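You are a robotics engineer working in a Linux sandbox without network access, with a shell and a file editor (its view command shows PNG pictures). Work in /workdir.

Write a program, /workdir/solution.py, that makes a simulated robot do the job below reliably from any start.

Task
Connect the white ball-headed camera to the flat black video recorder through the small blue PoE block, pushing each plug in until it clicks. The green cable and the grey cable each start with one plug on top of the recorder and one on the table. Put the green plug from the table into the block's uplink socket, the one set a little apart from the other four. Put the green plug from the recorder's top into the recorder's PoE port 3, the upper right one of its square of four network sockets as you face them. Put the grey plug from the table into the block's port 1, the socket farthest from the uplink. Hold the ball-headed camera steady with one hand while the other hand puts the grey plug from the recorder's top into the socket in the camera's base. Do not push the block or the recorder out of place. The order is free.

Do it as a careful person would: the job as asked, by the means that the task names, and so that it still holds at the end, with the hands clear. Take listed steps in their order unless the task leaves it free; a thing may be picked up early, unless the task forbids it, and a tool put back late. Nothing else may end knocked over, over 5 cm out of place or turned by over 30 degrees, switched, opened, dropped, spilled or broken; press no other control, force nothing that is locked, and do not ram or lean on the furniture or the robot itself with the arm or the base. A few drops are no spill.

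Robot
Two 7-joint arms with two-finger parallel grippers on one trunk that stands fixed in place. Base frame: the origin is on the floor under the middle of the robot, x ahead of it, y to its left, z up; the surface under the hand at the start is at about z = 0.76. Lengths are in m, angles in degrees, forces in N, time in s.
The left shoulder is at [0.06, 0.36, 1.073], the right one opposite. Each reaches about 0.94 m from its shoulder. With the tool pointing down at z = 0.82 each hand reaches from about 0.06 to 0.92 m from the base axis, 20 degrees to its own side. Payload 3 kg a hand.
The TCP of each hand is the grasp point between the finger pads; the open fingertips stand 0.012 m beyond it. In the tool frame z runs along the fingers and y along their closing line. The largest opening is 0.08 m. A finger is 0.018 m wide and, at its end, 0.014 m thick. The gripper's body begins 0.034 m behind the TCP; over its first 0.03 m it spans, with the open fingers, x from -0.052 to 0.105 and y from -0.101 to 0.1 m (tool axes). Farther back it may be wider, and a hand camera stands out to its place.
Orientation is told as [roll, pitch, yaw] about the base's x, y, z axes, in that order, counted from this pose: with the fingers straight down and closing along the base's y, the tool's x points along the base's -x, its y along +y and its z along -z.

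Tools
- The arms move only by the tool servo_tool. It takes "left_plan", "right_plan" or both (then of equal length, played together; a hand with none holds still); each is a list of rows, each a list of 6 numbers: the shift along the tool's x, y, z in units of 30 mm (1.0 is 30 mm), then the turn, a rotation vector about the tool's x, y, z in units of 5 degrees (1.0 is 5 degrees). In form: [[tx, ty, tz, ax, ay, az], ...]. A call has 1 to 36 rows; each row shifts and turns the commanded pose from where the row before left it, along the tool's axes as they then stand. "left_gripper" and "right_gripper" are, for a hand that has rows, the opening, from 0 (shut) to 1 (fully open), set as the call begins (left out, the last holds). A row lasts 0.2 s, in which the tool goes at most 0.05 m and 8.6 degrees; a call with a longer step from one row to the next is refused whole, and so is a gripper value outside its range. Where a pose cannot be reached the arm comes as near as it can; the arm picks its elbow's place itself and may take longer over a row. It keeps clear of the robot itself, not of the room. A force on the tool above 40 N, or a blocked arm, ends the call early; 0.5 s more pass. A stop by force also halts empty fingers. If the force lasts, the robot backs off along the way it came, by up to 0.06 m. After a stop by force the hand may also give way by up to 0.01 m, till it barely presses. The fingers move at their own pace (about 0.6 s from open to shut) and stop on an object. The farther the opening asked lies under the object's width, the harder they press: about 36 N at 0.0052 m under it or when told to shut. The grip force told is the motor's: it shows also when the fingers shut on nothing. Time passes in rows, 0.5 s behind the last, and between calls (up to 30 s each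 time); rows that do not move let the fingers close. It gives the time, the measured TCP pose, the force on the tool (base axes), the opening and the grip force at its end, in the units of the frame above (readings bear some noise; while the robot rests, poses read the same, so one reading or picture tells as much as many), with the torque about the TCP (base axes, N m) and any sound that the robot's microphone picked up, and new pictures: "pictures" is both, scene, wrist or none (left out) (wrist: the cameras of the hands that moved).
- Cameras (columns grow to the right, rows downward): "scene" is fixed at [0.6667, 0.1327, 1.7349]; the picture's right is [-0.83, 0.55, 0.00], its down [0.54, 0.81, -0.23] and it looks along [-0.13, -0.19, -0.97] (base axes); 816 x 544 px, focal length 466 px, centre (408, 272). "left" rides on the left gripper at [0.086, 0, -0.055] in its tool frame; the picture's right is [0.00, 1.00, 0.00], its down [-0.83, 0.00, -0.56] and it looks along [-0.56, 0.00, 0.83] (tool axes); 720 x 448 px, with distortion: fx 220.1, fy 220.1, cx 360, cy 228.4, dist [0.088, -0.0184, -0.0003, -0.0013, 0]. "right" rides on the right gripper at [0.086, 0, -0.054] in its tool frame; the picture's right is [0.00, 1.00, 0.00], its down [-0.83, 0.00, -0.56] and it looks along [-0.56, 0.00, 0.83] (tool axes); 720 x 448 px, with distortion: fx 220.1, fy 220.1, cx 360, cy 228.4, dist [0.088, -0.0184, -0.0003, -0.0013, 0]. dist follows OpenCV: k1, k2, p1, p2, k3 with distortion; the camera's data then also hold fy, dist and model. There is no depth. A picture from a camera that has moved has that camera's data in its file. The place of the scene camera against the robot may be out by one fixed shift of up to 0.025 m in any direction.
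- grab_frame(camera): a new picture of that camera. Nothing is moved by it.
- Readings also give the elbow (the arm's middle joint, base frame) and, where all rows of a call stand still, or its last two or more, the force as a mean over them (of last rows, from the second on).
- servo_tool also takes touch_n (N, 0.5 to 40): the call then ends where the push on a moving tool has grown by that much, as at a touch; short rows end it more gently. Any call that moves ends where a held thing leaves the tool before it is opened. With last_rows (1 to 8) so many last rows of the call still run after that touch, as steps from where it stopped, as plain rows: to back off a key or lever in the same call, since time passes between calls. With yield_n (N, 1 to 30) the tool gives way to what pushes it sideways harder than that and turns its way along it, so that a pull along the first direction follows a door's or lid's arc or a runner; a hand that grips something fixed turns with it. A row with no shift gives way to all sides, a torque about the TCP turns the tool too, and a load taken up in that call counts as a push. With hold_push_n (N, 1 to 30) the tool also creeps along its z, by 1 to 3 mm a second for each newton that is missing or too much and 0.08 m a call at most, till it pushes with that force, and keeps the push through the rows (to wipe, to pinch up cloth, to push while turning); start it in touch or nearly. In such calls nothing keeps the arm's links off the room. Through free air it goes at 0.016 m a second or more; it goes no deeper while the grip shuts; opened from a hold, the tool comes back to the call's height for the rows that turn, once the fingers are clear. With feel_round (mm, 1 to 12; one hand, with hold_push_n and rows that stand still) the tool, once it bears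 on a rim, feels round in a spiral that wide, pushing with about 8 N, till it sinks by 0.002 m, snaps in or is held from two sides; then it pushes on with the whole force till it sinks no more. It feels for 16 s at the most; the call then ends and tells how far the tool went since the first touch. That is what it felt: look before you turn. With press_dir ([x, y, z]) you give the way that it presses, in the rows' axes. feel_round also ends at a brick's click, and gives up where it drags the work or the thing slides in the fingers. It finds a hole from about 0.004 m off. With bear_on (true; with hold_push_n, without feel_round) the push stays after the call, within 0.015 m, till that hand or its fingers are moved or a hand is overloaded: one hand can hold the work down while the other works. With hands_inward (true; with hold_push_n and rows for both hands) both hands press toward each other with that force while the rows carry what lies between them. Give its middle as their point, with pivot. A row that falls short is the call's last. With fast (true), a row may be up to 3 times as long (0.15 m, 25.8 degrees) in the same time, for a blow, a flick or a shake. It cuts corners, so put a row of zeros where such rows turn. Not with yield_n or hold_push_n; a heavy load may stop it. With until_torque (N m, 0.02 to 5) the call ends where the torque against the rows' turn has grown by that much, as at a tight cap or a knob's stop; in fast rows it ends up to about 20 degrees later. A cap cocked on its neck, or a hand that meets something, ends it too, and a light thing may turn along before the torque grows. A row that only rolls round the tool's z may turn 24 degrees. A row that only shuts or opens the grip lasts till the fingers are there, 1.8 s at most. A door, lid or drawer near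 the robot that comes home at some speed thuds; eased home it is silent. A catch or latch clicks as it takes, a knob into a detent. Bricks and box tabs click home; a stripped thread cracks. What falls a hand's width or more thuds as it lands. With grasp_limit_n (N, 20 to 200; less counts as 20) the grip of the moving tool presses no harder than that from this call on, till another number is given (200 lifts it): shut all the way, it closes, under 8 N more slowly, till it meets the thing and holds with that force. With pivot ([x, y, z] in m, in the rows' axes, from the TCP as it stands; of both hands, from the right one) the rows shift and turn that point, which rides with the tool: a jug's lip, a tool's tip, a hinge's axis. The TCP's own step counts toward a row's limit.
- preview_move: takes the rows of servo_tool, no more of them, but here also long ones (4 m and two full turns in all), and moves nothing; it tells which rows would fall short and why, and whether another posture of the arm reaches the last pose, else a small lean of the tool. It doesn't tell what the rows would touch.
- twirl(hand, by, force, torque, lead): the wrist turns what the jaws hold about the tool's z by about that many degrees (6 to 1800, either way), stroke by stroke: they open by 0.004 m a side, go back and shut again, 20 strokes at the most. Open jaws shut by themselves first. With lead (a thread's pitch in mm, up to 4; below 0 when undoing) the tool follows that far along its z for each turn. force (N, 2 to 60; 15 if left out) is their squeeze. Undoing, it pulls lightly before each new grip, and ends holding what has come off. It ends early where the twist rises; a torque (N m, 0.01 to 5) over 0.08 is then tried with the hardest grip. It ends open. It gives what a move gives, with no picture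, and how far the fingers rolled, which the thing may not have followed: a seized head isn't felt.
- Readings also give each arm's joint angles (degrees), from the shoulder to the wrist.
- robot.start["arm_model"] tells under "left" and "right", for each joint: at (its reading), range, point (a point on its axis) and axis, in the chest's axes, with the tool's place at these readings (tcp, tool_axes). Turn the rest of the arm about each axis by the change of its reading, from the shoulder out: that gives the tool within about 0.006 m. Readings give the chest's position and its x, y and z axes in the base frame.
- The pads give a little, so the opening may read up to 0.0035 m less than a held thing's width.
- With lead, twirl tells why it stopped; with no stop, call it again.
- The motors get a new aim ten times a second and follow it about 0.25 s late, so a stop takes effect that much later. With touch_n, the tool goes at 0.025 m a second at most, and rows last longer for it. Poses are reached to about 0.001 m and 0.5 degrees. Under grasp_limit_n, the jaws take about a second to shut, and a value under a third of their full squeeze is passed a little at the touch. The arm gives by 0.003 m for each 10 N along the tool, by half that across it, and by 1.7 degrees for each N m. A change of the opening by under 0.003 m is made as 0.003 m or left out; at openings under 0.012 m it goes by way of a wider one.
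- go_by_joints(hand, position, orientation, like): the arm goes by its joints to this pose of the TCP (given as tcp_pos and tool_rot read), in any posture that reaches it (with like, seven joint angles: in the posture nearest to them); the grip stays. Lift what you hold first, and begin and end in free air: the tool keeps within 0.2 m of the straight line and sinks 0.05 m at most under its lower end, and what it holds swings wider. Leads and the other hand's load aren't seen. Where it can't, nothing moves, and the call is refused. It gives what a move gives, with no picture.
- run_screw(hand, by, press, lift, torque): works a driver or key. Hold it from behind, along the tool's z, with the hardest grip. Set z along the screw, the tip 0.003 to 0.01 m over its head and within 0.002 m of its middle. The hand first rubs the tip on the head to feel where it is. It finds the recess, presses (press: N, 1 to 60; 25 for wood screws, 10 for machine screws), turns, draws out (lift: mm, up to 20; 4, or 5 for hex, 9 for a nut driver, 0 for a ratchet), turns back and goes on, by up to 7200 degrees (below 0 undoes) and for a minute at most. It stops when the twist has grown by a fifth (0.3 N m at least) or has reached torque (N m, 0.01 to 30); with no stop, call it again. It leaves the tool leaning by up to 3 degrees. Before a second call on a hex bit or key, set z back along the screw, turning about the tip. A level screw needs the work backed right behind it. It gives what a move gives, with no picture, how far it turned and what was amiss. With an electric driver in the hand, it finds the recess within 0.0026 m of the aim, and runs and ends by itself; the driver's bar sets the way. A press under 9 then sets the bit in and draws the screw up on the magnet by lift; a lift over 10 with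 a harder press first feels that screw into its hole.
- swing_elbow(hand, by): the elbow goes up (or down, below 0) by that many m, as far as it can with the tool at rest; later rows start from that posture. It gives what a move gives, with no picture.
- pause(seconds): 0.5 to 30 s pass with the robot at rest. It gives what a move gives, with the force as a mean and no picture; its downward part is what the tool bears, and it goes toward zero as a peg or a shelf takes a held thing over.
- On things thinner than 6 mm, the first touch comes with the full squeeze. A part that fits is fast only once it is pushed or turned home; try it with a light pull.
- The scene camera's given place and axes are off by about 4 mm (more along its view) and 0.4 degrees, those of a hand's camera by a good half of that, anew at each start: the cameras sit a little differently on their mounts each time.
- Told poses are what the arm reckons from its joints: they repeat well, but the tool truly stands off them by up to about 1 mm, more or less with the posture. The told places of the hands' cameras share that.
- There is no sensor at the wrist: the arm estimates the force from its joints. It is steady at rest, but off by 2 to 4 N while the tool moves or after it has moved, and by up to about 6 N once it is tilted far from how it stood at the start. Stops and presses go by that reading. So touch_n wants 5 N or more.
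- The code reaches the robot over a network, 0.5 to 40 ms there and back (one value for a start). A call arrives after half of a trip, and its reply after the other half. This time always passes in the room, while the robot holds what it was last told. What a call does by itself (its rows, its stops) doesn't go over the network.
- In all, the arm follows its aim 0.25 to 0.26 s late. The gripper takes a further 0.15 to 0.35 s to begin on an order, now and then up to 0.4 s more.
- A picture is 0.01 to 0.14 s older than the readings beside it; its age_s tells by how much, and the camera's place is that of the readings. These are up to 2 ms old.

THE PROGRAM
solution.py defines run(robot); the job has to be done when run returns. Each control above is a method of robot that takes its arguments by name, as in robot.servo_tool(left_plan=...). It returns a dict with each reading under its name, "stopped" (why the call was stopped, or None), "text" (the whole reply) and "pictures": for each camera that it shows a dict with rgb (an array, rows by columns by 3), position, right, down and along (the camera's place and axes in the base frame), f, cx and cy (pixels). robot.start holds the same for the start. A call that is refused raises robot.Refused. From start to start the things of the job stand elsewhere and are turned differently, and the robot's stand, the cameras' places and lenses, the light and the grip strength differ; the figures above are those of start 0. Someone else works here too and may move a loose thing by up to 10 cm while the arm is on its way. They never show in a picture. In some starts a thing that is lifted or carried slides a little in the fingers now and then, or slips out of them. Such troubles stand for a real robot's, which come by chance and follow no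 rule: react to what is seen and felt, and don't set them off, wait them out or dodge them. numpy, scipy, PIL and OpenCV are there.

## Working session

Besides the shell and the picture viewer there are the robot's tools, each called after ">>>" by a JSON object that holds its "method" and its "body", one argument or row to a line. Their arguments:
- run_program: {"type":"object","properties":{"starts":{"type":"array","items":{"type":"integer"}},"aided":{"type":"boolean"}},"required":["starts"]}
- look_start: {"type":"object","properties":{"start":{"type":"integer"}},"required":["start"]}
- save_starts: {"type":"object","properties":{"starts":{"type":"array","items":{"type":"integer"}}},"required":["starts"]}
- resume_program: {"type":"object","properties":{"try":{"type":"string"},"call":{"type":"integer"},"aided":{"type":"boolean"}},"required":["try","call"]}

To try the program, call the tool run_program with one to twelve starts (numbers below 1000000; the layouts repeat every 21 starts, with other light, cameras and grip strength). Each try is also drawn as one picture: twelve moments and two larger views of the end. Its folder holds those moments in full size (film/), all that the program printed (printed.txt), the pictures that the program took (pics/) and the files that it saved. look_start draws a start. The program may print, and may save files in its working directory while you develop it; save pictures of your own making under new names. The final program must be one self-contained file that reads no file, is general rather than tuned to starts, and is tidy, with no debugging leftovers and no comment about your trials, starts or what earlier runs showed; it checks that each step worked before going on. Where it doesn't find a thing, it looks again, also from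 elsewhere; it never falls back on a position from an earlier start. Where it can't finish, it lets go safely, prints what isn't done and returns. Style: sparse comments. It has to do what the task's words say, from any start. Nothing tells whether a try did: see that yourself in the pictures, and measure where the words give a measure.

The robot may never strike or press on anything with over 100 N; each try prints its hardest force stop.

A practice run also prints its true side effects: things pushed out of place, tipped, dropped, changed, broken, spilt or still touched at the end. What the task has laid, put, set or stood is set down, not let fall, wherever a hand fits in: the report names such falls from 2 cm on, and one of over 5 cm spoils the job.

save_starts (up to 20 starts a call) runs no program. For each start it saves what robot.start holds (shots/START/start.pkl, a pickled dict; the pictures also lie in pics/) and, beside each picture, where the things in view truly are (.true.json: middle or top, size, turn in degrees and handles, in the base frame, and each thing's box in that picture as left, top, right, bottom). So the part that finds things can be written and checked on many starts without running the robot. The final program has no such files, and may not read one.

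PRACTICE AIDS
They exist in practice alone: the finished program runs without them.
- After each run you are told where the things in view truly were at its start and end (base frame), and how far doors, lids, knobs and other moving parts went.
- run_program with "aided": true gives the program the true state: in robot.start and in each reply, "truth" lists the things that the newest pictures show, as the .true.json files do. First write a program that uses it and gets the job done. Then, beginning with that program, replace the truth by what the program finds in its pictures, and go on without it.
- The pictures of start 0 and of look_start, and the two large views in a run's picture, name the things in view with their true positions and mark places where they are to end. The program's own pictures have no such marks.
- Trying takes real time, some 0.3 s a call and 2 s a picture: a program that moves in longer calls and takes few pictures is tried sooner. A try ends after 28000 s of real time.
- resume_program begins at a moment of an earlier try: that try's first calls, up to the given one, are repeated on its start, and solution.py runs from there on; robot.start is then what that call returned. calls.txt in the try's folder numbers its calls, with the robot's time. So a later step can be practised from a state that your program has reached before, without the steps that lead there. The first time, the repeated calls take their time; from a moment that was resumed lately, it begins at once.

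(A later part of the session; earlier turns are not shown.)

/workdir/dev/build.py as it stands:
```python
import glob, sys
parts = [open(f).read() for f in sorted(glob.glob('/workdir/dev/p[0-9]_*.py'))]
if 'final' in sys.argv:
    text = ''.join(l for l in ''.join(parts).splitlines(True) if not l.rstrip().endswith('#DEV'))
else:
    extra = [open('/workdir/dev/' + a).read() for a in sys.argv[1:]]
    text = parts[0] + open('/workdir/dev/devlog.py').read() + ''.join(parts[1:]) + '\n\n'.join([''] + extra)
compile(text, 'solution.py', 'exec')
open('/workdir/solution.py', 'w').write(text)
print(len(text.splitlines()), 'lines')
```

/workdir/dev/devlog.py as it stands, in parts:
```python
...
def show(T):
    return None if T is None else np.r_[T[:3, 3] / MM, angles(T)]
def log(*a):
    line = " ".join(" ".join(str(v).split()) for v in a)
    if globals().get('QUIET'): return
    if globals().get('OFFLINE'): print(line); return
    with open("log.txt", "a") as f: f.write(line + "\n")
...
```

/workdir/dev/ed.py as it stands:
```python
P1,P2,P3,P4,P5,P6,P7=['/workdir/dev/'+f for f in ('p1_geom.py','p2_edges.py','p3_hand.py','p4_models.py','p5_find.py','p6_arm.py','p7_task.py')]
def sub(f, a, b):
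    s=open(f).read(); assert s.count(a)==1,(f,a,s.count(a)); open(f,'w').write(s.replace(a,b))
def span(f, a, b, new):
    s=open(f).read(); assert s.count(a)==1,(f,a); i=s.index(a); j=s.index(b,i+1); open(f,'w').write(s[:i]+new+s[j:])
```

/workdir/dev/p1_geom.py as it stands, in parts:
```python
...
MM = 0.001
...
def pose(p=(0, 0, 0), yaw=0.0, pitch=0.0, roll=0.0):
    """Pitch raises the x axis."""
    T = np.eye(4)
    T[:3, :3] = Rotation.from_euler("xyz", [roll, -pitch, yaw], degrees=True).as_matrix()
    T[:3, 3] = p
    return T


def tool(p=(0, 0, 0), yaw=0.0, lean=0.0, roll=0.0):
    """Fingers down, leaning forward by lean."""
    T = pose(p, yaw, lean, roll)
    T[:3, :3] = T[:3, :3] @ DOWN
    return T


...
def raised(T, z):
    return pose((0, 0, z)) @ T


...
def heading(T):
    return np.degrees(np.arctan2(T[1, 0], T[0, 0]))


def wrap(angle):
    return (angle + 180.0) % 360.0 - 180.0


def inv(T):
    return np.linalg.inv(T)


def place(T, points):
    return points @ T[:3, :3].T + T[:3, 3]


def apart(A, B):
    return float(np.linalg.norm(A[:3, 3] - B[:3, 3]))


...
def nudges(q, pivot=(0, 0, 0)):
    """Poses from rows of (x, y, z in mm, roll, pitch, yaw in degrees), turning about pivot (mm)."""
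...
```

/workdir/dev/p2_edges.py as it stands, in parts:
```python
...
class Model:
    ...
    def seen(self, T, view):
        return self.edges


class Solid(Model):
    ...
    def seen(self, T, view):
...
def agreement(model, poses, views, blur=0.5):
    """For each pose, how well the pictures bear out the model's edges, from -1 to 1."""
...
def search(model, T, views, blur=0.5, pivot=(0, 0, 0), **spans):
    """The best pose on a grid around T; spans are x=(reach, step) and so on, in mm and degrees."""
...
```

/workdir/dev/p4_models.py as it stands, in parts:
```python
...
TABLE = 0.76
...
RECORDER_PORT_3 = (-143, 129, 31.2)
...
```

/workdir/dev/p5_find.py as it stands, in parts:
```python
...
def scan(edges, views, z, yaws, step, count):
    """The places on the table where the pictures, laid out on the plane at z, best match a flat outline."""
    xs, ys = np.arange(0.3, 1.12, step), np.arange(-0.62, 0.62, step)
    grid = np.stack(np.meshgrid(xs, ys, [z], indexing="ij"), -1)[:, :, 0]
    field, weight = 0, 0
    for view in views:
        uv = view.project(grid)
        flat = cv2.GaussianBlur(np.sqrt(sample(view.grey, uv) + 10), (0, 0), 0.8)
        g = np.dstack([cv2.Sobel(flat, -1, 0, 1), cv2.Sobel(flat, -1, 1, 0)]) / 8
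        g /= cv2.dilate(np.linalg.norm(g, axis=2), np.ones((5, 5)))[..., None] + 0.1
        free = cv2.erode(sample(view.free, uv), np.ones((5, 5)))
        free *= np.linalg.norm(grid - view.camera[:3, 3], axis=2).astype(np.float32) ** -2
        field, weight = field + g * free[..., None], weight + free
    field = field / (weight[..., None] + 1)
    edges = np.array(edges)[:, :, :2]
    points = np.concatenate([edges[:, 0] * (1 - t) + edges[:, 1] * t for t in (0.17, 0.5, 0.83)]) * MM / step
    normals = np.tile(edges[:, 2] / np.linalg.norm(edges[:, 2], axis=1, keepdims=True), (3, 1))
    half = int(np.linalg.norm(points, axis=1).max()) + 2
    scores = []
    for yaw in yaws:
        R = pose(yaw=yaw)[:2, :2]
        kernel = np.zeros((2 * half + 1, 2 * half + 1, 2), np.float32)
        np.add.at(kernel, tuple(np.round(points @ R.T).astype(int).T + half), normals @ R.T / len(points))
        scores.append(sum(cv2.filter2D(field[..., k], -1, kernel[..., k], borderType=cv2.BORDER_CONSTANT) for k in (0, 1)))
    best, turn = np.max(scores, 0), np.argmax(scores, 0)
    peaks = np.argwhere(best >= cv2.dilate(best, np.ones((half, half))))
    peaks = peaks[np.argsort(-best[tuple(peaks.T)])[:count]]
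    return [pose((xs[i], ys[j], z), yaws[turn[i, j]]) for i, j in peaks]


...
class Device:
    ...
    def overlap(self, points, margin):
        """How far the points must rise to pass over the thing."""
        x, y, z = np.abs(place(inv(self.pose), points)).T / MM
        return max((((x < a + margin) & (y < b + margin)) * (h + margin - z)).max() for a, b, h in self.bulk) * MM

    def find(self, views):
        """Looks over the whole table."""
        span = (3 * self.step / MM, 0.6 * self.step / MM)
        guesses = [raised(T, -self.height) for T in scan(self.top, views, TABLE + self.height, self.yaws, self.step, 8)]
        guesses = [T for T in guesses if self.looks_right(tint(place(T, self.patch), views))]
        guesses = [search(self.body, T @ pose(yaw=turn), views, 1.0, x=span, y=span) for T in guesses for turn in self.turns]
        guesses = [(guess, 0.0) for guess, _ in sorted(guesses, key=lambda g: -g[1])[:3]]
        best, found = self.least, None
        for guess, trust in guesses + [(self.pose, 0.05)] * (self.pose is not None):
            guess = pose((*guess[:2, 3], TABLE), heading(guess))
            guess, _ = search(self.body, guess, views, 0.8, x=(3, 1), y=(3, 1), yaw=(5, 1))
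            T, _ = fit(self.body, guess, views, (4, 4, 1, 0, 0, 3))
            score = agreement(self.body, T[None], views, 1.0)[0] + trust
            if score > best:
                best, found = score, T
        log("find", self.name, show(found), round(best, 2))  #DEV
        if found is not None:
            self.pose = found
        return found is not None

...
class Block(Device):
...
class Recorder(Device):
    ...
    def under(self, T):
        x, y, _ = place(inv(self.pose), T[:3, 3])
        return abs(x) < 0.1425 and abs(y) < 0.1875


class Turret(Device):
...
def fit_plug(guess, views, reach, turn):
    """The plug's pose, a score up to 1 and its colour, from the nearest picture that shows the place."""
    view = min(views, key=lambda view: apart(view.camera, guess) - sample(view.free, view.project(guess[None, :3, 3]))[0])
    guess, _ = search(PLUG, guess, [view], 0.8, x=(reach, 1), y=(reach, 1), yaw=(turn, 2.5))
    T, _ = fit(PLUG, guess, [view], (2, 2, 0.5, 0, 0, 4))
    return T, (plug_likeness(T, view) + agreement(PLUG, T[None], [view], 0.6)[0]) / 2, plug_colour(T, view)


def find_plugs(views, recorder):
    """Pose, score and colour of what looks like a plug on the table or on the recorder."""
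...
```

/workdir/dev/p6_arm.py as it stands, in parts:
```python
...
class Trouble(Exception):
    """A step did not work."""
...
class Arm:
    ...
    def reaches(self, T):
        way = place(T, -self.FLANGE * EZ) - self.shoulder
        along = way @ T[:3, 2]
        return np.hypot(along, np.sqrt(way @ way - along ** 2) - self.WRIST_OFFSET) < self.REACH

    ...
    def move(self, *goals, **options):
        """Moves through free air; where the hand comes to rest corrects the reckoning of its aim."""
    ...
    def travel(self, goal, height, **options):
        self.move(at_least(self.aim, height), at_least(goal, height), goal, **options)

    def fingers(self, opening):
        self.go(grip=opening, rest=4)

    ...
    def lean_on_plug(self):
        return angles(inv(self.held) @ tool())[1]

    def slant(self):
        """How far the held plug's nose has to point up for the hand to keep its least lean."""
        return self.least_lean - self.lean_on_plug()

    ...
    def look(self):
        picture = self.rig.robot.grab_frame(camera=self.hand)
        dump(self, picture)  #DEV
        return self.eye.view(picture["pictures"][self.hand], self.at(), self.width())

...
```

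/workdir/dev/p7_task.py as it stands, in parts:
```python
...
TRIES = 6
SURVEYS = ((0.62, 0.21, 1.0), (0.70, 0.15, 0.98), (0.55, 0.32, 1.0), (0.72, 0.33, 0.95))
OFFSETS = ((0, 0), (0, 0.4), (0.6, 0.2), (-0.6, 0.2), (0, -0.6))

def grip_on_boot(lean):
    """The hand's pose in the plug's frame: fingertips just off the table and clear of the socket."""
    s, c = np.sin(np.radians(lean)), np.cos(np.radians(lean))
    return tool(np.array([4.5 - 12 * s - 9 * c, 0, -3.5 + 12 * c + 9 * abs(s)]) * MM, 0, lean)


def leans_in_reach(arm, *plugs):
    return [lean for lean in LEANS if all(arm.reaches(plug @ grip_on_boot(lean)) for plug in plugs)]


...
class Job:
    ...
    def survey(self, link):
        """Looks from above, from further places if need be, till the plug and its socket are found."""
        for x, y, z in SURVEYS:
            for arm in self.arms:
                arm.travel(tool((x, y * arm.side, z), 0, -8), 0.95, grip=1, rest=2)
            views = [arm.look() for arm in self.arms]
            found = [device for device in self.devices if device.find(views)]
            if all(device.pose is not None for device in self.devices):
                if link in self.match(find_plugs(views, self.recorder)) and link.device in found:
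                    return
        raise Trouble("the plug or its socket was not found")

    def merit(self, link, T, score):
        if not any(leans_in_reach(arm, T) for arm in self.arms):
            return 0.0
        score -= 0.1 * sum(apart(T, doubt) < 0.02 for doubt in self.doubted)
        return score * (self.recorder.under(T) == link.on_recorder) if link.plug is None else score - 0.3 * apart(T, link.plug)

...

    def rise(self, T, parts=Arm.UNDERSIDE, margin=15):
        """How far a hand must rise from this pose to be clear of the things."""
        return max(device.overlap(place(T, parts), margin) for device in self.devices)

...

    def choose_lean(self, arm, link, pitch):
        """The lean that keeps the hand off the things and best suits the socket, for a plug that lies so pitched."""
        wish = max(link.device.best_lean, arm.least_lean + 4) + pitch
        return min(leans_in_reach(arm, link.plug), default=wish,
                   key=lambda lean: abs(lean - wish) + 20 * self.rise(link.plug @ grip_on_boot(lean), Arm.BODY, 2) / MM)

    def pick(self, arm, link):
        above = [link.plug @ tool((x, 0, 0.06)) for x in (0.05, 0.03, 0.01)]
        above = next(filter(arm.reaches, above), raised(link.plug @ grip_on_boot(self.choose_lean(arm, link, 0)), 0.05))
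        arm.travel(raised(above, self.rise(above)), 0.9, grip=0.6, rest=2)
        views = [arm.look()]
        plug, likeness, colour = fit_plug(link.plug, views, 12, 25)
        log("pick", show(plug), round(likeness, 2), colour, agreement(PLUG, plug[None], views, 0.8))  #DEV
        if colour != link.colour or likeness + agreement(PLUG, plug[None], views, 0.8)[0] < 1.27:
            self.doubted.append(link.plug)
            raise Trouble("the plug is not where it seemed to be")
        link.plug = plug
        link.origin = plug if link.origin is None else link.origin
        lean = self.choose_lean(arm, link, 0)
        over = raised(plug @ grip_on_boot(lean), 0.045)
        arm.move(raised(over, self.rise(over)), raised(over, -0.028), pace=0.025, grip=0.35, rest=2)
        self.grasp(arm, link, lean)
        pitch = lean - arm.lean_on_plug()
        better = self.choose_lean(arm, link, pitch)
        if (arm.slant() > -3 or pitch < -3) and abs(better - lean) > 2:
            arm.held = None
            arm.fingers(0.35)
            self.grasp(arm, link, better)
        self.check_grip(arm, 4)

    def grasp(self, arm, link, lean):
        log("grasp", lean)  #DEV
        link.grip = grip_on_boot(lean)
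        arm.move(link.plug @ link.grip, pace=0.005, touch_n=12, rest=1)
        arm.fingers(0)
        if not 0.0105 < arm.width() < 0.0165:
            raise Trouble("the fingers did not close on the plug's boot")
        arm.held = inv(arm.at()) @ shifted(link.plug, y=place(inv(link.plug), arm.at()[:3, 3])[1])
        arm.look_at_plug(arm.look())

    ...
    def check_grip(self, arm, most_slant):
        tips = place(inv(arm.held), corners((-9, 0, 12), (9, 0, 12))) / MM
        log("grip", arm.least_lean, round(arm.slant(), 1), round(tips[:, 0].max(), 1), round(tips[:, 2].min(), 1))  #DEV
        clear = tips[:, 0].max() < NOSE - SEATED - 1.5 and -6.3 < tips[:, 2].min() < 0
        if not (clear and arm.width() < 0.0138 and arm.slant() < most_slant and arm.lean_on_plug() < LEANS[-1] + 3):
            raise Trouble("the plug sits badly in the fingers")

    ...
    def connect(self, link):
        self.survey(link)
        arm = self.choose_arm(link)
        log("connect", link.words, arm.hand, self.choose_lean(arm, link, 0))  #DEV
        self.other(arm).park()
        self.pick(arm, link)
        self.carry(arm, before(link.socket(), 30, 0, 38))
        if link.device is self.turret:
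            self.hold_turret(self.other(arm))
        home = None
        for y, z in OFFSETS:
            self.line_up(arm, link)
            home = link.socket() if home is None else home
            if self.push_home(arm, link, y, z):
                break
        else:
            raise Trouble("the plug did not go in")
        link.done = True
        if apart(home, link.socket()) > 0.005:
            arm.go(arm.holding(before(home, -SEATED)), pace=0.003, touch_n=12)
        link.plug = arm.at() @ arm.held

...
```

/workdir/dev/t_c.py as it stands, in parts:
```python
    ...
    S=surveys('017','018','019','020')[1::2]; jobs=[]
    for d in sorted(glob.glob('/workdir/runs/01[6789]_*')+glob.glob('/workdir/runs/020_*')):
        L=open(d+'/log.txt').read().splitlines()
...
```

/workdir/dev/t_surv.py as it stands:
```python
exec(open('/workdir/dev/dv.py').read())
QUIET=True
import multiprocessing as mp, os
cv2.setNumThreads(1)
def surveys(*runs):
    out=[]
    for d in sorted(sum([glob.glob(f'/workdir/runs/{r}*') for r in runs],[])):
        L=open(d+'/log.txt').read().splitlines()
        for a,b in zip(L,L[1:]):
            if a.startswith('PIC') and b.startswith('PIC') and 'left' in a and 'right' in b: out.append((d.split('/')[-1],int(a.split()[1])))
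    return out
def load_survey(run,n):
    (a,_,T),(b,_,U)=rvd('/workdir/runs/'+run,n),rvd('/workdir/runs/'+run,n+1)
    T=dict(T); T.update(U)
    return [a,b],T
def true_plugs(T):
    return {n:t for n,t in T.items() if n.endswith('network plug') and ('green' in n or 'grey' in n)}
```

View /workdir/view/a.png

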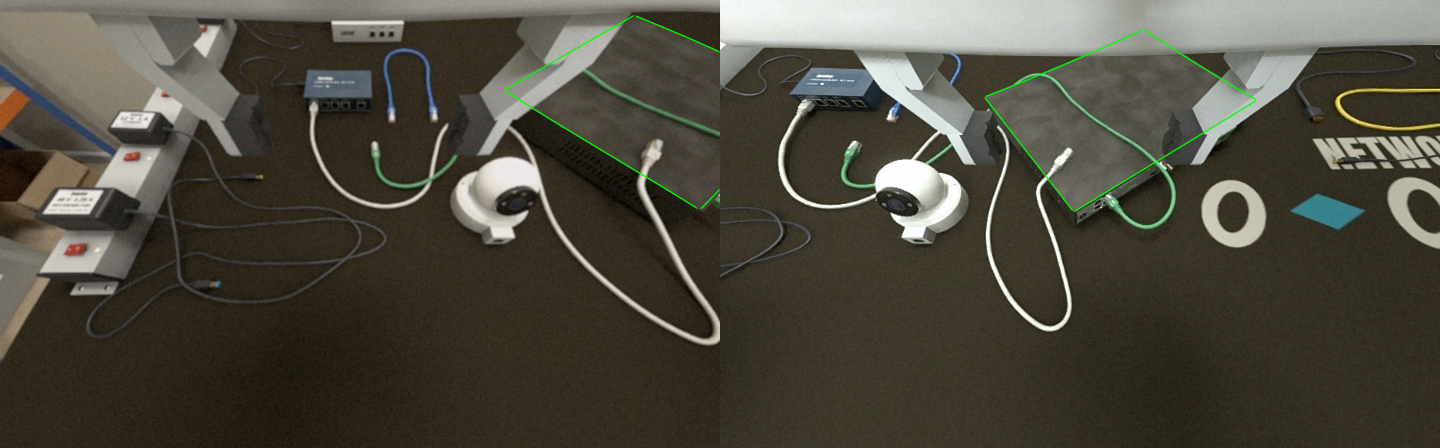

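```bash
cd /workdir/dev; python3 - <<'EOF'
exec(open('/workdir/dev/ed.py').read())
sub(P5,"np.ones((half, half))))","np.ones((min(half, 15),) * 2)))")
EOF
cat > t_a.py <<'EOF'
exec(open('/workdir/dev/t_surv.py').read())
def logged(run,name):
    P=[[float(x) for x in re.search(r'\[([^\]]*)\]',l).group(1).split()] for l in open('/workdir/runs/'+run+'/log.txt') if l.startswith('find '+name+' [')]
    p=np.median(P,0); return pose(p[:3]*MM,p[3])
def one(a):
    views,TT=load_survey(*a); out=[]
    for D in (Block(),Recorder(),Turret()):
        T=logged(a[0],D.name)
        G=scan(D.top, views, TABLE + D.height, D.yaws, D.step, 40)
        r=[i for i,g in enumerate(G) if np.linalg.norm((g-T)[:2,3])<0.014 and (D.name=='camera' or abs(wrap(heading(g)-heading(T)))<6)]
        out.append(r[0] if r else 99)
    return a,out,views[0].hand[:3,3]
if __name__=='__main__':
    S=surveys('016','017','019','020')[::2]
    with mp.Pool(2) as p: R=p.map(one,S)
    A=np.array([r[1] for r in R]); print(len(A),np.percentile(A,[50,90,97,100],axis=0).T)
    for r in R:
        if max(r[1])>3: print(r)
EOF
time python3 t_a.py | cut -c1-200 | head -40
```

```text
142 [[ 0.   0.   0.   5. ]
 [ 0.   0.9 99.  99. ]
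 [ 1.   3.   4.  23. ]]
(('016_start26', 28), [0, 99, 2], array([0.62, 0.21, 1.  ]))
(('017_start33', 8), [0, 99, 4], array([0.62, 0.21, 1.  ]))
(('017_start33', 33), [0, 2, 4], array([0.62, 0.21, 1.  ]))
(('017_start33', 45), [0, 4, 4], array([0.62, 0.21, 1.  ]))
(('017_start33', 57), [0, 2, 4], array([0.62, 0.21, 1.  ]))
(('017_start33', 69), [0, 2, 4], array([0.62, 0.21, 1.  ]))
(('019_start1', 78), [5, 0, 23], array([0.72, 0.33, 0.95]))
(('019_start14', 68), [0, 0, 5], array([0.72, 0.33, 0.95]))
(('019_start2', 5), [0, 99, 1], array([0.62, 0.21, 1.  ]))
(('019_start2', 13), [0, 99, 1], array([0.62, 0.21, 1.  ]))
(('019_start2', 27), [0, 99, 1], array([0.62, 0.21, 1.  ]))
(('019_start2', 44), [0, 99, 1], array([0.62, 0.21, 1.  ]))
(('019_start4', 43), [0, 0, 4], array([0.62, 0.21, 1.  ]))
(('019_start4', 61), [0, 0, 5], array([0.55, 0.32, 1.  ]))
(('020_start12', 11), [0, 1, 4], array([0.62, 0.21, 1.  ]))
(('020_start12', 34), [0, 99, 4], array([0.62, 0.21, 1.  ]))
(('020_start12', 54), [0, 0, 4], array([0.62, 0.21, 1.  ]))
(('020_start12', 60), [0, 0, 4], array([0.62, 0.21, 1.  ]))
(('020_start15', 67), [0, 99, 3], array([0.55, 0.32, 1.  ]))
real	1m26.278s
user	2m45.793s
sys	0m3.383s
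```

```bash
cd /workdir/dev; grep -h "^find recorder" ../runs/019_start2/log.txt | head -8;  grep -h "^find recorder" ../runs/016_start26/log.txt | head -8; cat >> t_a.py <<'EOF'
EOF
cat > t_d.py <<'EOF'
exec(open('/workdir/dev/t_a.py').read().split("def one")[0])
QUIET=False
ims=[]
for a in (('016_start26', 28),('017_start33', 8),('019_start2', 5),('020_start12', 34),('020_start15', 67)):
    views,TT=load_survey(*a); D=Recorder(); T=logged(a[0],D.name)
    G=scan(D.top, views, TABLE + D.height, D.yaws, D.step, 40)
    print(a,show(T),[(i,show(g)[[0,1,3]]) for i,g in enumerate(G) if np.linalg.norm((g-T)[:2,3])<0.06][:3]); D.find(views)
EOF
python3 t_d.py | cut -c1-250
```

```text
find recorder [ 807.14 -173.56 760.09 34.75 -0. -0. ] 0.51
find recorder [ 807.17 -173.14 759.95 34.78 -0. -0. ] 0.58
find recorder [ 807.05 -173.22 759.92 34.69 -0. -0. ] 0.57
find recorder [ 807.26 -173.22 760.07 34.76 -0. -0. ] 0.55
find recorder [ 807.84 -172.71 759.3 34.8 0. -0. ] 0.62
find recorder [ 807.4 -173.35 759.92 34.81 -0. -0. ] 0.57
find recorder [ 807.88 -172.85 759.46 34.69 -0. -0. ] 0.62
find recorder [ 807.74 -173.03 759.52 34.7 0. -0. ] 0.61
find recorder [ 847.86 -226.77 759.74 36.81 -0. 0. ] 0.55
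find recorder [ 846.91 -229.58 757.35 35.42 0. 0. ] 0.51
find recorder [ 846.61 -229.45 758.04 35.56 -0. 0. ] 0.55
find recorder [ 858.8 -220.8 758.39 35.32 0. 0. ] 0.6
('016_start26', 28) [ 847.38 -228.11  758.21   35.49   -0.      0.  ] [(0, array([ 860., -220.,   34.])), (1, array([ 800., -210.,  -58.])), (2, array([ 855., -170.,  -56.]))]
find recorder [ 858.8 -220.8 758.39 35.32 0. 0. ] 0.6
('017_start33', 8) [ 908.36 -272.88  759.03   34.86   -0.      0.  ] [(2, array([ 895., -280.,   36.])), (11, array([ 905., -220.,  -56.]))]
find recorder [ 908.08 -272.82 759.18 34.84 0. -0. ] 0.51
('019_start2', 5) [ 807.4  -173.2   759.92   34.75   -0.      0.  ] [(0, array([ 795., -180.,   34.])), (1, array([ 805., -120.,  -56.]))]
find recorder [ 807.16 -173.14 759.94 34.78 -0. -0. ] 0.53
('020_start12', 34) [ 908.09 -271.55  758.95   35.02   -0.      0.  ] [(0, array([ 895., -280.,   36.])), (3, array([ 905., -220.,  -56.]))]
find recorder [ 908.01 -271.66 758.76 35.05 0. -0. ] 0.55
('020_start15', 67) [ 858.69 -172.35  760.54   34.88   -0.      0.  ] [(0, array([ 830., -195.,   36.])), (1, array([ 840., -130.,  -54.]))]
find recorder [ 828.18 -194.22 761.14 35. -0. 0. ] 0.46
```

```bash
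cd /workdir/dev; cat > t_d.py <<'EOF'
exec(open('/workdir/dev/t_a.py').read().split("def one")[0])
def truerec(run):
    P=[[float(x) for x in re.search(r'\[([^\]]*)\]',l).group(1).split()] for l in open('/workdir/runs/'+run+'/log.txt') if l.startswith('track recorder [')]
    if not P: return None
    p=P[-1]; T=pose(np.array(p[:3])*MM,p[3])@pose(-np.array(RECORDER_PORT_3)*MM); T[2,3]=TABLE; return T
def one(a):
    T=truerec(a[0])
    if T is None: return None
    views,TT=load_survey(*a); D=Recorder()
    xs=np.arange(-45,46,1.5)
    S=np.max([agreement(D.body,T@nudges([(x,y,0,0,0,0) for x in xs]),views,1.0) for y in (-2,-1,0,1,2)],0)
    near=abs(xs)<5; ok=D.find(views)
    return a,S[near].max(),S[~near].max(),xs[~near][S[~near].argmax()],(inv(T)@D.pose)[:2,3]/MM if ok else np.array([99,99]),views[0].hand[:3,3]
if __name__=='__main__':
    S=surveys('016','017','019','020')[::2]
    with mp.Pool(2) as p: R=[r for r in p.map(one,S) if r]
    print(len(R),np.percentile([r[1]-r[2] for r in R],[0,3,10,50]))
    for r in R:
        if r[1]-r[2]<0.02 or np.abs(r[4]).max()>4: print(r[0],np.array(r[1:4]),r[4],r[5])
EOF
time python3 t_d.py | cut -c1-250 | head -40
```

```text
89 [-0.01  0.03  0.04  0.09]
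('016_start26', 11) [  0.62   0.51 -16.5 ] [-13.99   1.52] [0.62 0.21 1.  ]
('016_start31', 11) [ 0.63  0.6  -7.5 ] [-8.26  1.91] [0.62 0.21 1.  ]
('016_start31', 28) [ 0.61  0.57 -7.5 ] [-10.02   1.28] [0.62 0.21 1.  ]
('017_start33', 20) [ 0.58  0.55 -6.  ] [-4.64  0.4 ] [0.7  0.15 0.98]
('017_start37', 21) [ 0.59  0.57 -6.  ] [-1.03  0.98] [0.62 0.21 1.  ]
('019_start8', 44) [ 0.51  0.35 -6.  ] [-0.15  9.32] [0.62 0.21 1.  ]
('020_start10', 21) [ 0.6   0.55 -7.5 ] [-9.27  0.83] [0.62 0.21 1.  ]
('020_start10', 46) [  0.62   0.56 -10.5 ] [-11.15   0.73] [0.62 0.21 1.  ]
('020_start10', 52) [ 0.61  0.57 -7.5 ] [-10.54   0.93] [0.62 0.21 1.  ]
('020_start10', 58) [ 0.62  0.58 -7.5 ] [-10.6    0.95] [0.62 0.21 1.  ]
('020_start15', 35) [ 0.53  0.54 -6.  ] [-8.08 -0.34] [0.7  0.15 0.98]
('020_start15', 67) [  0.59   0.44 -37.5 ] [-39.93  -0.77] [0.55 0.32 1.  ]
real	0m28.673s
user	0m53.720s
sys	0m1.503s
```

```bash
cd /workdir/dev; python3 - <<'EOF'
exec(open('/workdir/dev/ed.py').read())
sub(P5,'''            guess, _ = search(self.body, guess, views, 0.8, x=(3, 1), y=(3, 1), yaw=(5, 1))
''','''            for spans in ({"x": (3, 1), "y": (3, 1), "yaw": (5, 1)}, {"x": (45, 1.5), "y": (12, 1.5)}, {"x": (3, 1), "y": (3, 1), "yaw": (3, 1)}):
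                guess, _ = search(self.body, guess, views, 0.8, **spans)
''')
EOF
time python3 t_d.py | cut -c1-250 | head -40
```

```text
89 [-0.01  0.03  0.04  0.09]
('016_start31', 11) [ 0.63  0.6  -7.5 ] [-8.26  1.91] [0.62 0.21 1.  ]
('016_start31', 28) [ 0.61  0.57 -7.5 ] [-10.02   1.28] [0.62 0.21 1.  ]
('017_start33', 20) [ 0.58  0.55 -6.  ] [-4.64  0.4 ] [0.7  0.15 0.98]
('017_start37', 21) [ 0.59  0.57 -6.  ] [-1.03  0.98] [0.62 0.21 1.  ]
('020_start10', 21) [ 0.6   0.55 -7.5 ] [-9.27  0.83] [0.62 0.21 1.  ]
('020_start10', 52) [ 0.61  0.57 -7.5 ] [-10.54   0.93] [0.62 0.21 1.  ]
('020_start10', 58) [ 0.62  0.58 -7.5 ] [-10.6    0.95] [0.62 0.21 1.  ]
('020_start15', 35) [ 0.53  0.54 -6.  ] [-1.91 -0.42] [0.7  0.15 0.98]
('020_start15', 67) [  0.59   0.44 -37.5 ] [-4.08 -1.09] [0.55 0.32 1.  ]
real	0m34.572s
user	1m4.814s
sys	0m1.617s
```

```bash
cd /workdir/dev; python3 - <<'EOF'
exec(open('/workdir/dev/ed.py').read())
sub(P5,'''            for spans in ({"x": (3, 1), "y": (3, 1), "yaw": (5, 1)}, {"x": (45, 1.5), "y": (12, 1.5)}, {"x": (3, 1), "y": (3, 1), "yaw": (3, 1)}):
                guess, _ = search(self.body, guess, views, 0.8, **spans)
''','''            for x, y, yaw in ((3, 3, 5), (45, 12, 0), (3, 3, 3)):
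                guess, _ = search(self.body, guess, views, 0.8, x=(x, 1), y=(y, 1), yaw=(yaw, 1))
''')
sub(P7,'''SURVEYS = ((0.62, 0.21, 1.0), (0.70, 0.15, 0.98), (0.55, 0.32, 1.0), (0.72, 0.33, 0.95))
''','''SURE = 0.77
SURVEYS = ((0.62, 0.21, 1.0, SURE), (0.70, 0.15, 0.98, 0.74), (0.55, 0.32, 1.0, 0.7), (0.72, 0.33, 0.95, 0.62))
''')
sub(P7,"for x, y, z in SURVEYS:","for x, y, z, least in SURVEYS:")
sub(P7,"if link in self.match(find_plugs(views, self.recorder)) and","if link in self.match(find_plugs(views, self.recorder), {link: least}) and")
span(P7,"    def merit(self","    def rise(self",'''    def doubts(self, T):
        return sum(apart(T, doubt) < 0.02 for doubt in self.doubted)

    def merit(self, link, T, score):
        if not any(leans_in_reach(arm, T) for arm in self.arms):
            return 0.0
        score += 0.08 * (link.colour == "green") - 0.06 * self.doubts(T)
        return score * (self.recorder.under(T) == link.on_recorder) if link.plug is None else score - 0.3 * apart(T, link.plug)

    def match(self, plugs, least):
        """Shares the plugs out among the open links, by colour and by where each was last seen."""
        offers = [(self.merit(link, T, score), link, T) for link in self.links for T, score, colour in plugs
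                  if colour == link.colour and not link.done]
        taken = {link: link.plug for link in self.links if link.done}
        for merit, link, T in sorted(offers, key=lambda offer: -offer[0]):
            alone = all(np.linalg.norm((T - U)[:2, 3]) > 0.025 for U in taken.values())
            if merit > least.get(link, SURE) and link not in taken and alone:
                link.plug = taken[link] = T
        return taken

''')
span(P7,"        views = [arm.look()]\n        plug, likeness","            self.doubted.append",'''        plug, score, colour = fit_plug(link.plug, [arm.look()], 12, 25)
        log("pick", show(plug), round(score, 2), colour)  #DEV
        if colour != link.colour or score < 0.68 - 0.07 * self.doubts(link.plug):
''')
EOF
sed -n '/def pick/,/def grasp/p' p7_task.py | head -14
cat > t_d.py <<'EOF'
exec(open('/workdir/dev/t_surv.py').read())
def vec(l): return [float(x) for x in re.search(r'\[([^\]]*)\]',l).group(1).split()]
def grip(lean,yaw,roll): return pose(yaw=yaw,roll=roll)@grip_on_boot(lean)
for d in sorted(glob.glob('/workdir/runs/020_*')):
    D={x.name:x for x in (Block(),Recorder(),Turret())}; seen=[]
    for l in open(d+'/log.txt'):
        if l.startswith('find') and '[' in l:
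            p=vec(l); D[l[5:l.index('[')].strip()].pose=pose(np.array(p[:3])*MM,p[3])
        if l.startswith('pick'):
            p=vec(l); T=pose(np.array(p[:3])*MM,p[3])
            def over(lean,yaw,roll): return max(x.overlap(place(T@grip(lean,yaw,roll),Arm.BODY),2) for x in D.values())/MM
            if over(14,0,0)>0 and not any(apart(T,U)<.01 for U in seen):
                seen.append(T)
                print(d[-8:],np.round(p[:4]),'turret',np.round((inv(T)@D['camera'].pose)[:2,3]/MM),l.split()[-2:], 'rec',np.round((inv(D['recorder'].pose)@T)[:2,3]/MM))
                for Y,R in (((0,),(0,)),((0,),(-10,0,10)),((-15,0,15),(0,)),((-30,-15,0,15,30),(0,)),((-30,-15,0,15,30),(-10,0,10)),(range(-45,46,15),(-20,-10,0,10,20))):
                    print('     ',min((round(over(a,b,c),1),abs(b)+abs(c)+abs(a-14),a,b,c) for a in range(-10,30,3) for b in Y for c in R),end='')
                print()
EOF
python3 t_d.py | sed 's/np.float64//g' | cut -c1-250
```

```text
    def pick(self, arm, link):
        above = [link.plug @ tool((x, 0, 0.06)) for x in (0.05, 0.03, 0.01)]
        above = next(filter(arm.reaches, above), raised(link.plug @ grip_on_boot(self.choose_lean(arm, link, 0)), 0.05))
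        arm.travel(raised(above, self.rise(above)), 0.9, grip=0.6, rest=2)
        plug, score, colour = fit_plug(link.plug, [arm.look()], 12, 25)
        log("pick", show(plug), round(score, 2), colour)  #DEV
        if colour != link.colour or score < 0.68 - 0.07 * self.doubts(link.plug):
            self.doubted.append(link.plug)
            raise Trouble("the plug is not where it seemed to be")
        link.plug = plug
        link.origin = plug if link.origin is None else link.origin
        lean = self.choose_lean(arm, link, 0)
        over = raised(plug @ grip_on_boot(lean), 0.045)
        arm.move(raised(over, self.rise(over)), raised(over, -0.028), pace=0.025, grip=0.35, rest=2)
0_start1 [721. -75. 765.  76.] turret [ 22. 139.] ['grey', '[0.89]'] rec [ 72. 251.]
      ((32.3), 6, 20, 0, 0)      ((11.6), 34, -10, 0, 10)      ((0.5), 30, -1, -15, 0)      ((0.5), 30, -1, -15, 0)      ((0.5), 30, -1, -15, 0)      ((-0.0), 57, 2, 45, 0)
_start10 [649. -47. 766.  14.] turret [ 28. 129.] ['grey', '[0.86]'] rec [-31. 235.]
      ((20.8), 15, 29, 0, 0)      ((19.5), 25, -1, 0, 10)      ((20.8), 15, 29, 0, 0)      ((4.8), 36, 8, 30, 0)      ((0.0), 43, 11, 30, -10)      ((0.0), 43, 11, 30, -10)
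_start12 [ 760. -106.  766.   30.] turret [ 28. 129.] ['grey', '[0.89]'] rec [-26. 221.]
      ((21.0), 15, 29, 0, 0)      ((21.0), 15, 29, 0, 0)      ((21.0), 15, 29, 0, 0)      ((0.2), 42, 2, 30, 0)      ((0.2), 42, 2, 30, 0)      ((-0.0), 70, -1, 45, -10)
_start15 [692.  39. 765.  21.] turret [ 9. 84.] ['grey', '[0.82]'] rec [-17. 268.]
      ((41.1), 6, 20, 0, 0)      ((29.3), 10, 14, 0, 10)      ((41.1), 6, 20, 0, 0)      ((21.1), 45, 29, 30, 0)      ((21.1), 45, 29, 30, 0)      ((21.1), 45, 29, 30, 0)
0_start8 [622. 131. 766.  -7.] turret [  24. -147.] ['grey', '[0.73]'] rec [106. 478.]
      ((0.0), 6, 20, 0, 0)      ((0.0), 6, 20, 0, 0)      ((0.0), 6, 20, 0, 0)      ((0.0), 6, 20, 0, 0)      ((0.0), 6, 20, 0, 0)      ((0.0), 6, 20, 0, 0)
0_start9 [690. -76. 767.  32.] turret [32. 92.] ['grey', '[0.83]'] rec [-24. 258.]
      ((18.9), 15, 29, 0, 0)      ((18.9), 15, 29, 0, 0)      ((18.9), 15, 29, 0, 0)      ((18.9), 15, 29, 0, 0)      ((18.9), 15, 29, 0, 0)      ((-0.0), 57, 2, 45, 0)
```

```bash
cd /workdir/dev; python3 - <<'EOF'
exec(open('/workdir/dev/ed.py').read())
span(P7,"    def pick(self","    def grasp(self",'''    def pick(self, arm, link):
        above = [link.plug @ tool((x, 0, 0.06)) for x in (0.05, 0.03, 0.01)]
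        above = next(filter(arm.reaches, above), raised(link.plug @ grip_on_boot(self.choose_lean(arm, link, link.plug)), 0.05))
        arm.travel(raised(above, self.rise(above)), 0.9, grip=0.6, rest=2)
        plug, score, colour = fit_plug(link.plug, [arm.look()], 12, 25)
        log("pick", show(plug), round(score, 2), colour)  #DEV
        if colour != link.colour or score < 0.68 - 0.07 * self.doubts(link.plug):
            self.doubted.append(link.plug)
            raise Trouble("the plug is not where it seemed to be")
        link.plug = plug
        twist, link.plug, lean = self.find_room(arm, link)
        link.origin = link.plug if link.origin is None else link.origin
        over = raised(link.plug @ grip_on_boot(lean), 0.045)
        arm.move(raised(over, self.rise(over)), raised(over, -0.028), pace=0.025, grip=0.35 + abs(twist) / 120, rest=2)
        self.grasp(arm, link, lean)
        if twist:
            raise Trouble("the plug lay too near other things to be gripped straight")
        pitch = lean - arm.lean_on_plug()
        better = self.choose_lean(arm, link, plug, pitch)
        if (arm.slant() > -3 or pitch < -3) and abs(better - lean) > 2:
            arm.held = None
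            arm.fingers(0.35)
            self.grasp(arm, link, better)
        self.check_grip(arm, 4)

''')
span(P7,"    def choose_lean(self","    def pick(self",'''    def crowding(self, plug, lean):
        """By how many mm the hand that grips this plug would reach into the things."""
        return self.rise(plug @ grip_on_boot(lean), Arm.BODY, 2) / MM

    def choose_lean(self, arm, link, plug, pitch=0.0):
        """The lean that keeps the hand off the things and best suits the socket, for a plug that lies so pitched."""
        wish = max(link.device.best_lean, arm.least_lean + 4) + pitch
        return min(leans_in_reach(arm, plug), default=wish, key=lambda lean: abs(lean - wish) + 20 * self.crowding(plug, lean))

    def find_room(self, arm, link):
        """The least twist at which the hand fits in, the plug's pose once the fingers have twisted it, and the lean."""
        for twist in sorted(range(-60, 61, 10), key=abs):
            plug = link.plug @ nudges((0, 0, 0, 0, 0, twist), Arm.GRIP_POINT)[0]
            lean = self.choose_lean(arm, link, plug)
            if self.crowding(plug, lean) < 3:
                return twist, plug, lean
        raise Trouble("there is no room for the hand at the plug")

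''')
sub(P7,'''self.choose_lean(arm, link, 0))  #DEV''','''self.choose_lean(arm, link, link.plug))  #DEV''')
sub(P7,'''        link.origin = link.plug if link.origin''','''        log("room", twist, lean, round(self.crowding(link.plug, lean), 1))  #DEV
        link.origin = link.plug if link.origin''')
EOF
cat x6.py; python3 build.py x6.py; cat rs.py
```

```text
# experiment: every plug is let go once on its way
import random as _random
_dropped = set()
_carry = Job.carry
_connect = Job.connect
def connect(self, link):
    self.now = link
    _connect(self, link)
Job.connect = connect
def carry(self, arm, plug):
    if self.now.words not in _dropped and self.now.on_recorder:
        _dropped.add(self.now.words)
        _random.seed(float(self.rig.robot.start['left_tcp_pos'][0]) + len(_dropped))
        f = _random.uniform(0.1, 1.0)
        goal = arm.holding(plug)
        height = max(T[2, 3] + self.rise(T) for T in [arm.aim] + arm.between(arm.aim, goal, 0.02))
        a, b = arm.stance(at_least(arm.aim, height)), arm.stance(at_least(goal, height))
        v = a + f * (b - a)
        arm.move(at_least(arm.aim, height), tool(v[:3], *v[3:]), pace=0.025)
        log("DROP", round(f, 2), show(arm.at() @ arm.held))
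        arm.fingers(0.22)
        arm.fingers(0)
    _carry(self, arm, plug)
Job.carry = carry
1137 lines
import sys,glob,re
for d in sorted(sum([glob.glob(f'/workdir/runs/{a}*') for a in sys.argv[1:]],[])):
    s=int(d.split('start')[1]); out=[]; t=0; push=None
    try: L=open(d+'/log.txt').read().splitlines()
    except FileNotFoundError: continue
    for l in L+['end']:
        w=l.split()
        if w[0]=='go': t=w[2]
        if w[0]=='PUSH':
            push=(w[1],w[w.index('shoved')+1],w[-1])
            if w[-1]!='0': out.append(f'ok@{w[1]}'+(f'/sh{push[1]}' if float(push[1])>0 else '')); push=None
        elif push and w[0] in('track','connect','TROUBLE','end','find'):
            out.append(f'miss@{push[0]}'); push=None
        if w[0]=='connect': out.append('| '+{'uplink':'U','1':'P1','3':'P3','camera':'T'}[w[-3]]+' '+w[-2][0]+w[-1])
        if w[0]=='TROUBLE': out.append(f'!!({t}s '+' '.join(w[1:])+')')
        if 'SHORT' in w: out.append(f'short({t})')
    print(d.split('/')[-1],f'L{s%21}',t,' '.join(out))
```

```bash
cd /workdir/dev; python3 - <<'EOF'
exec(open('/workdir/dev/ed.py').read())
sub(P7,"            if self.crowding(plug, lean) < 3:","            if self.crowding(plug, lean) < 3 and arm.reaches(plug @ grip_on_boot(lean)):")
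EOF
python3 build.py x6.py; cp p*.py bak/
```

```text
1137 lines
```

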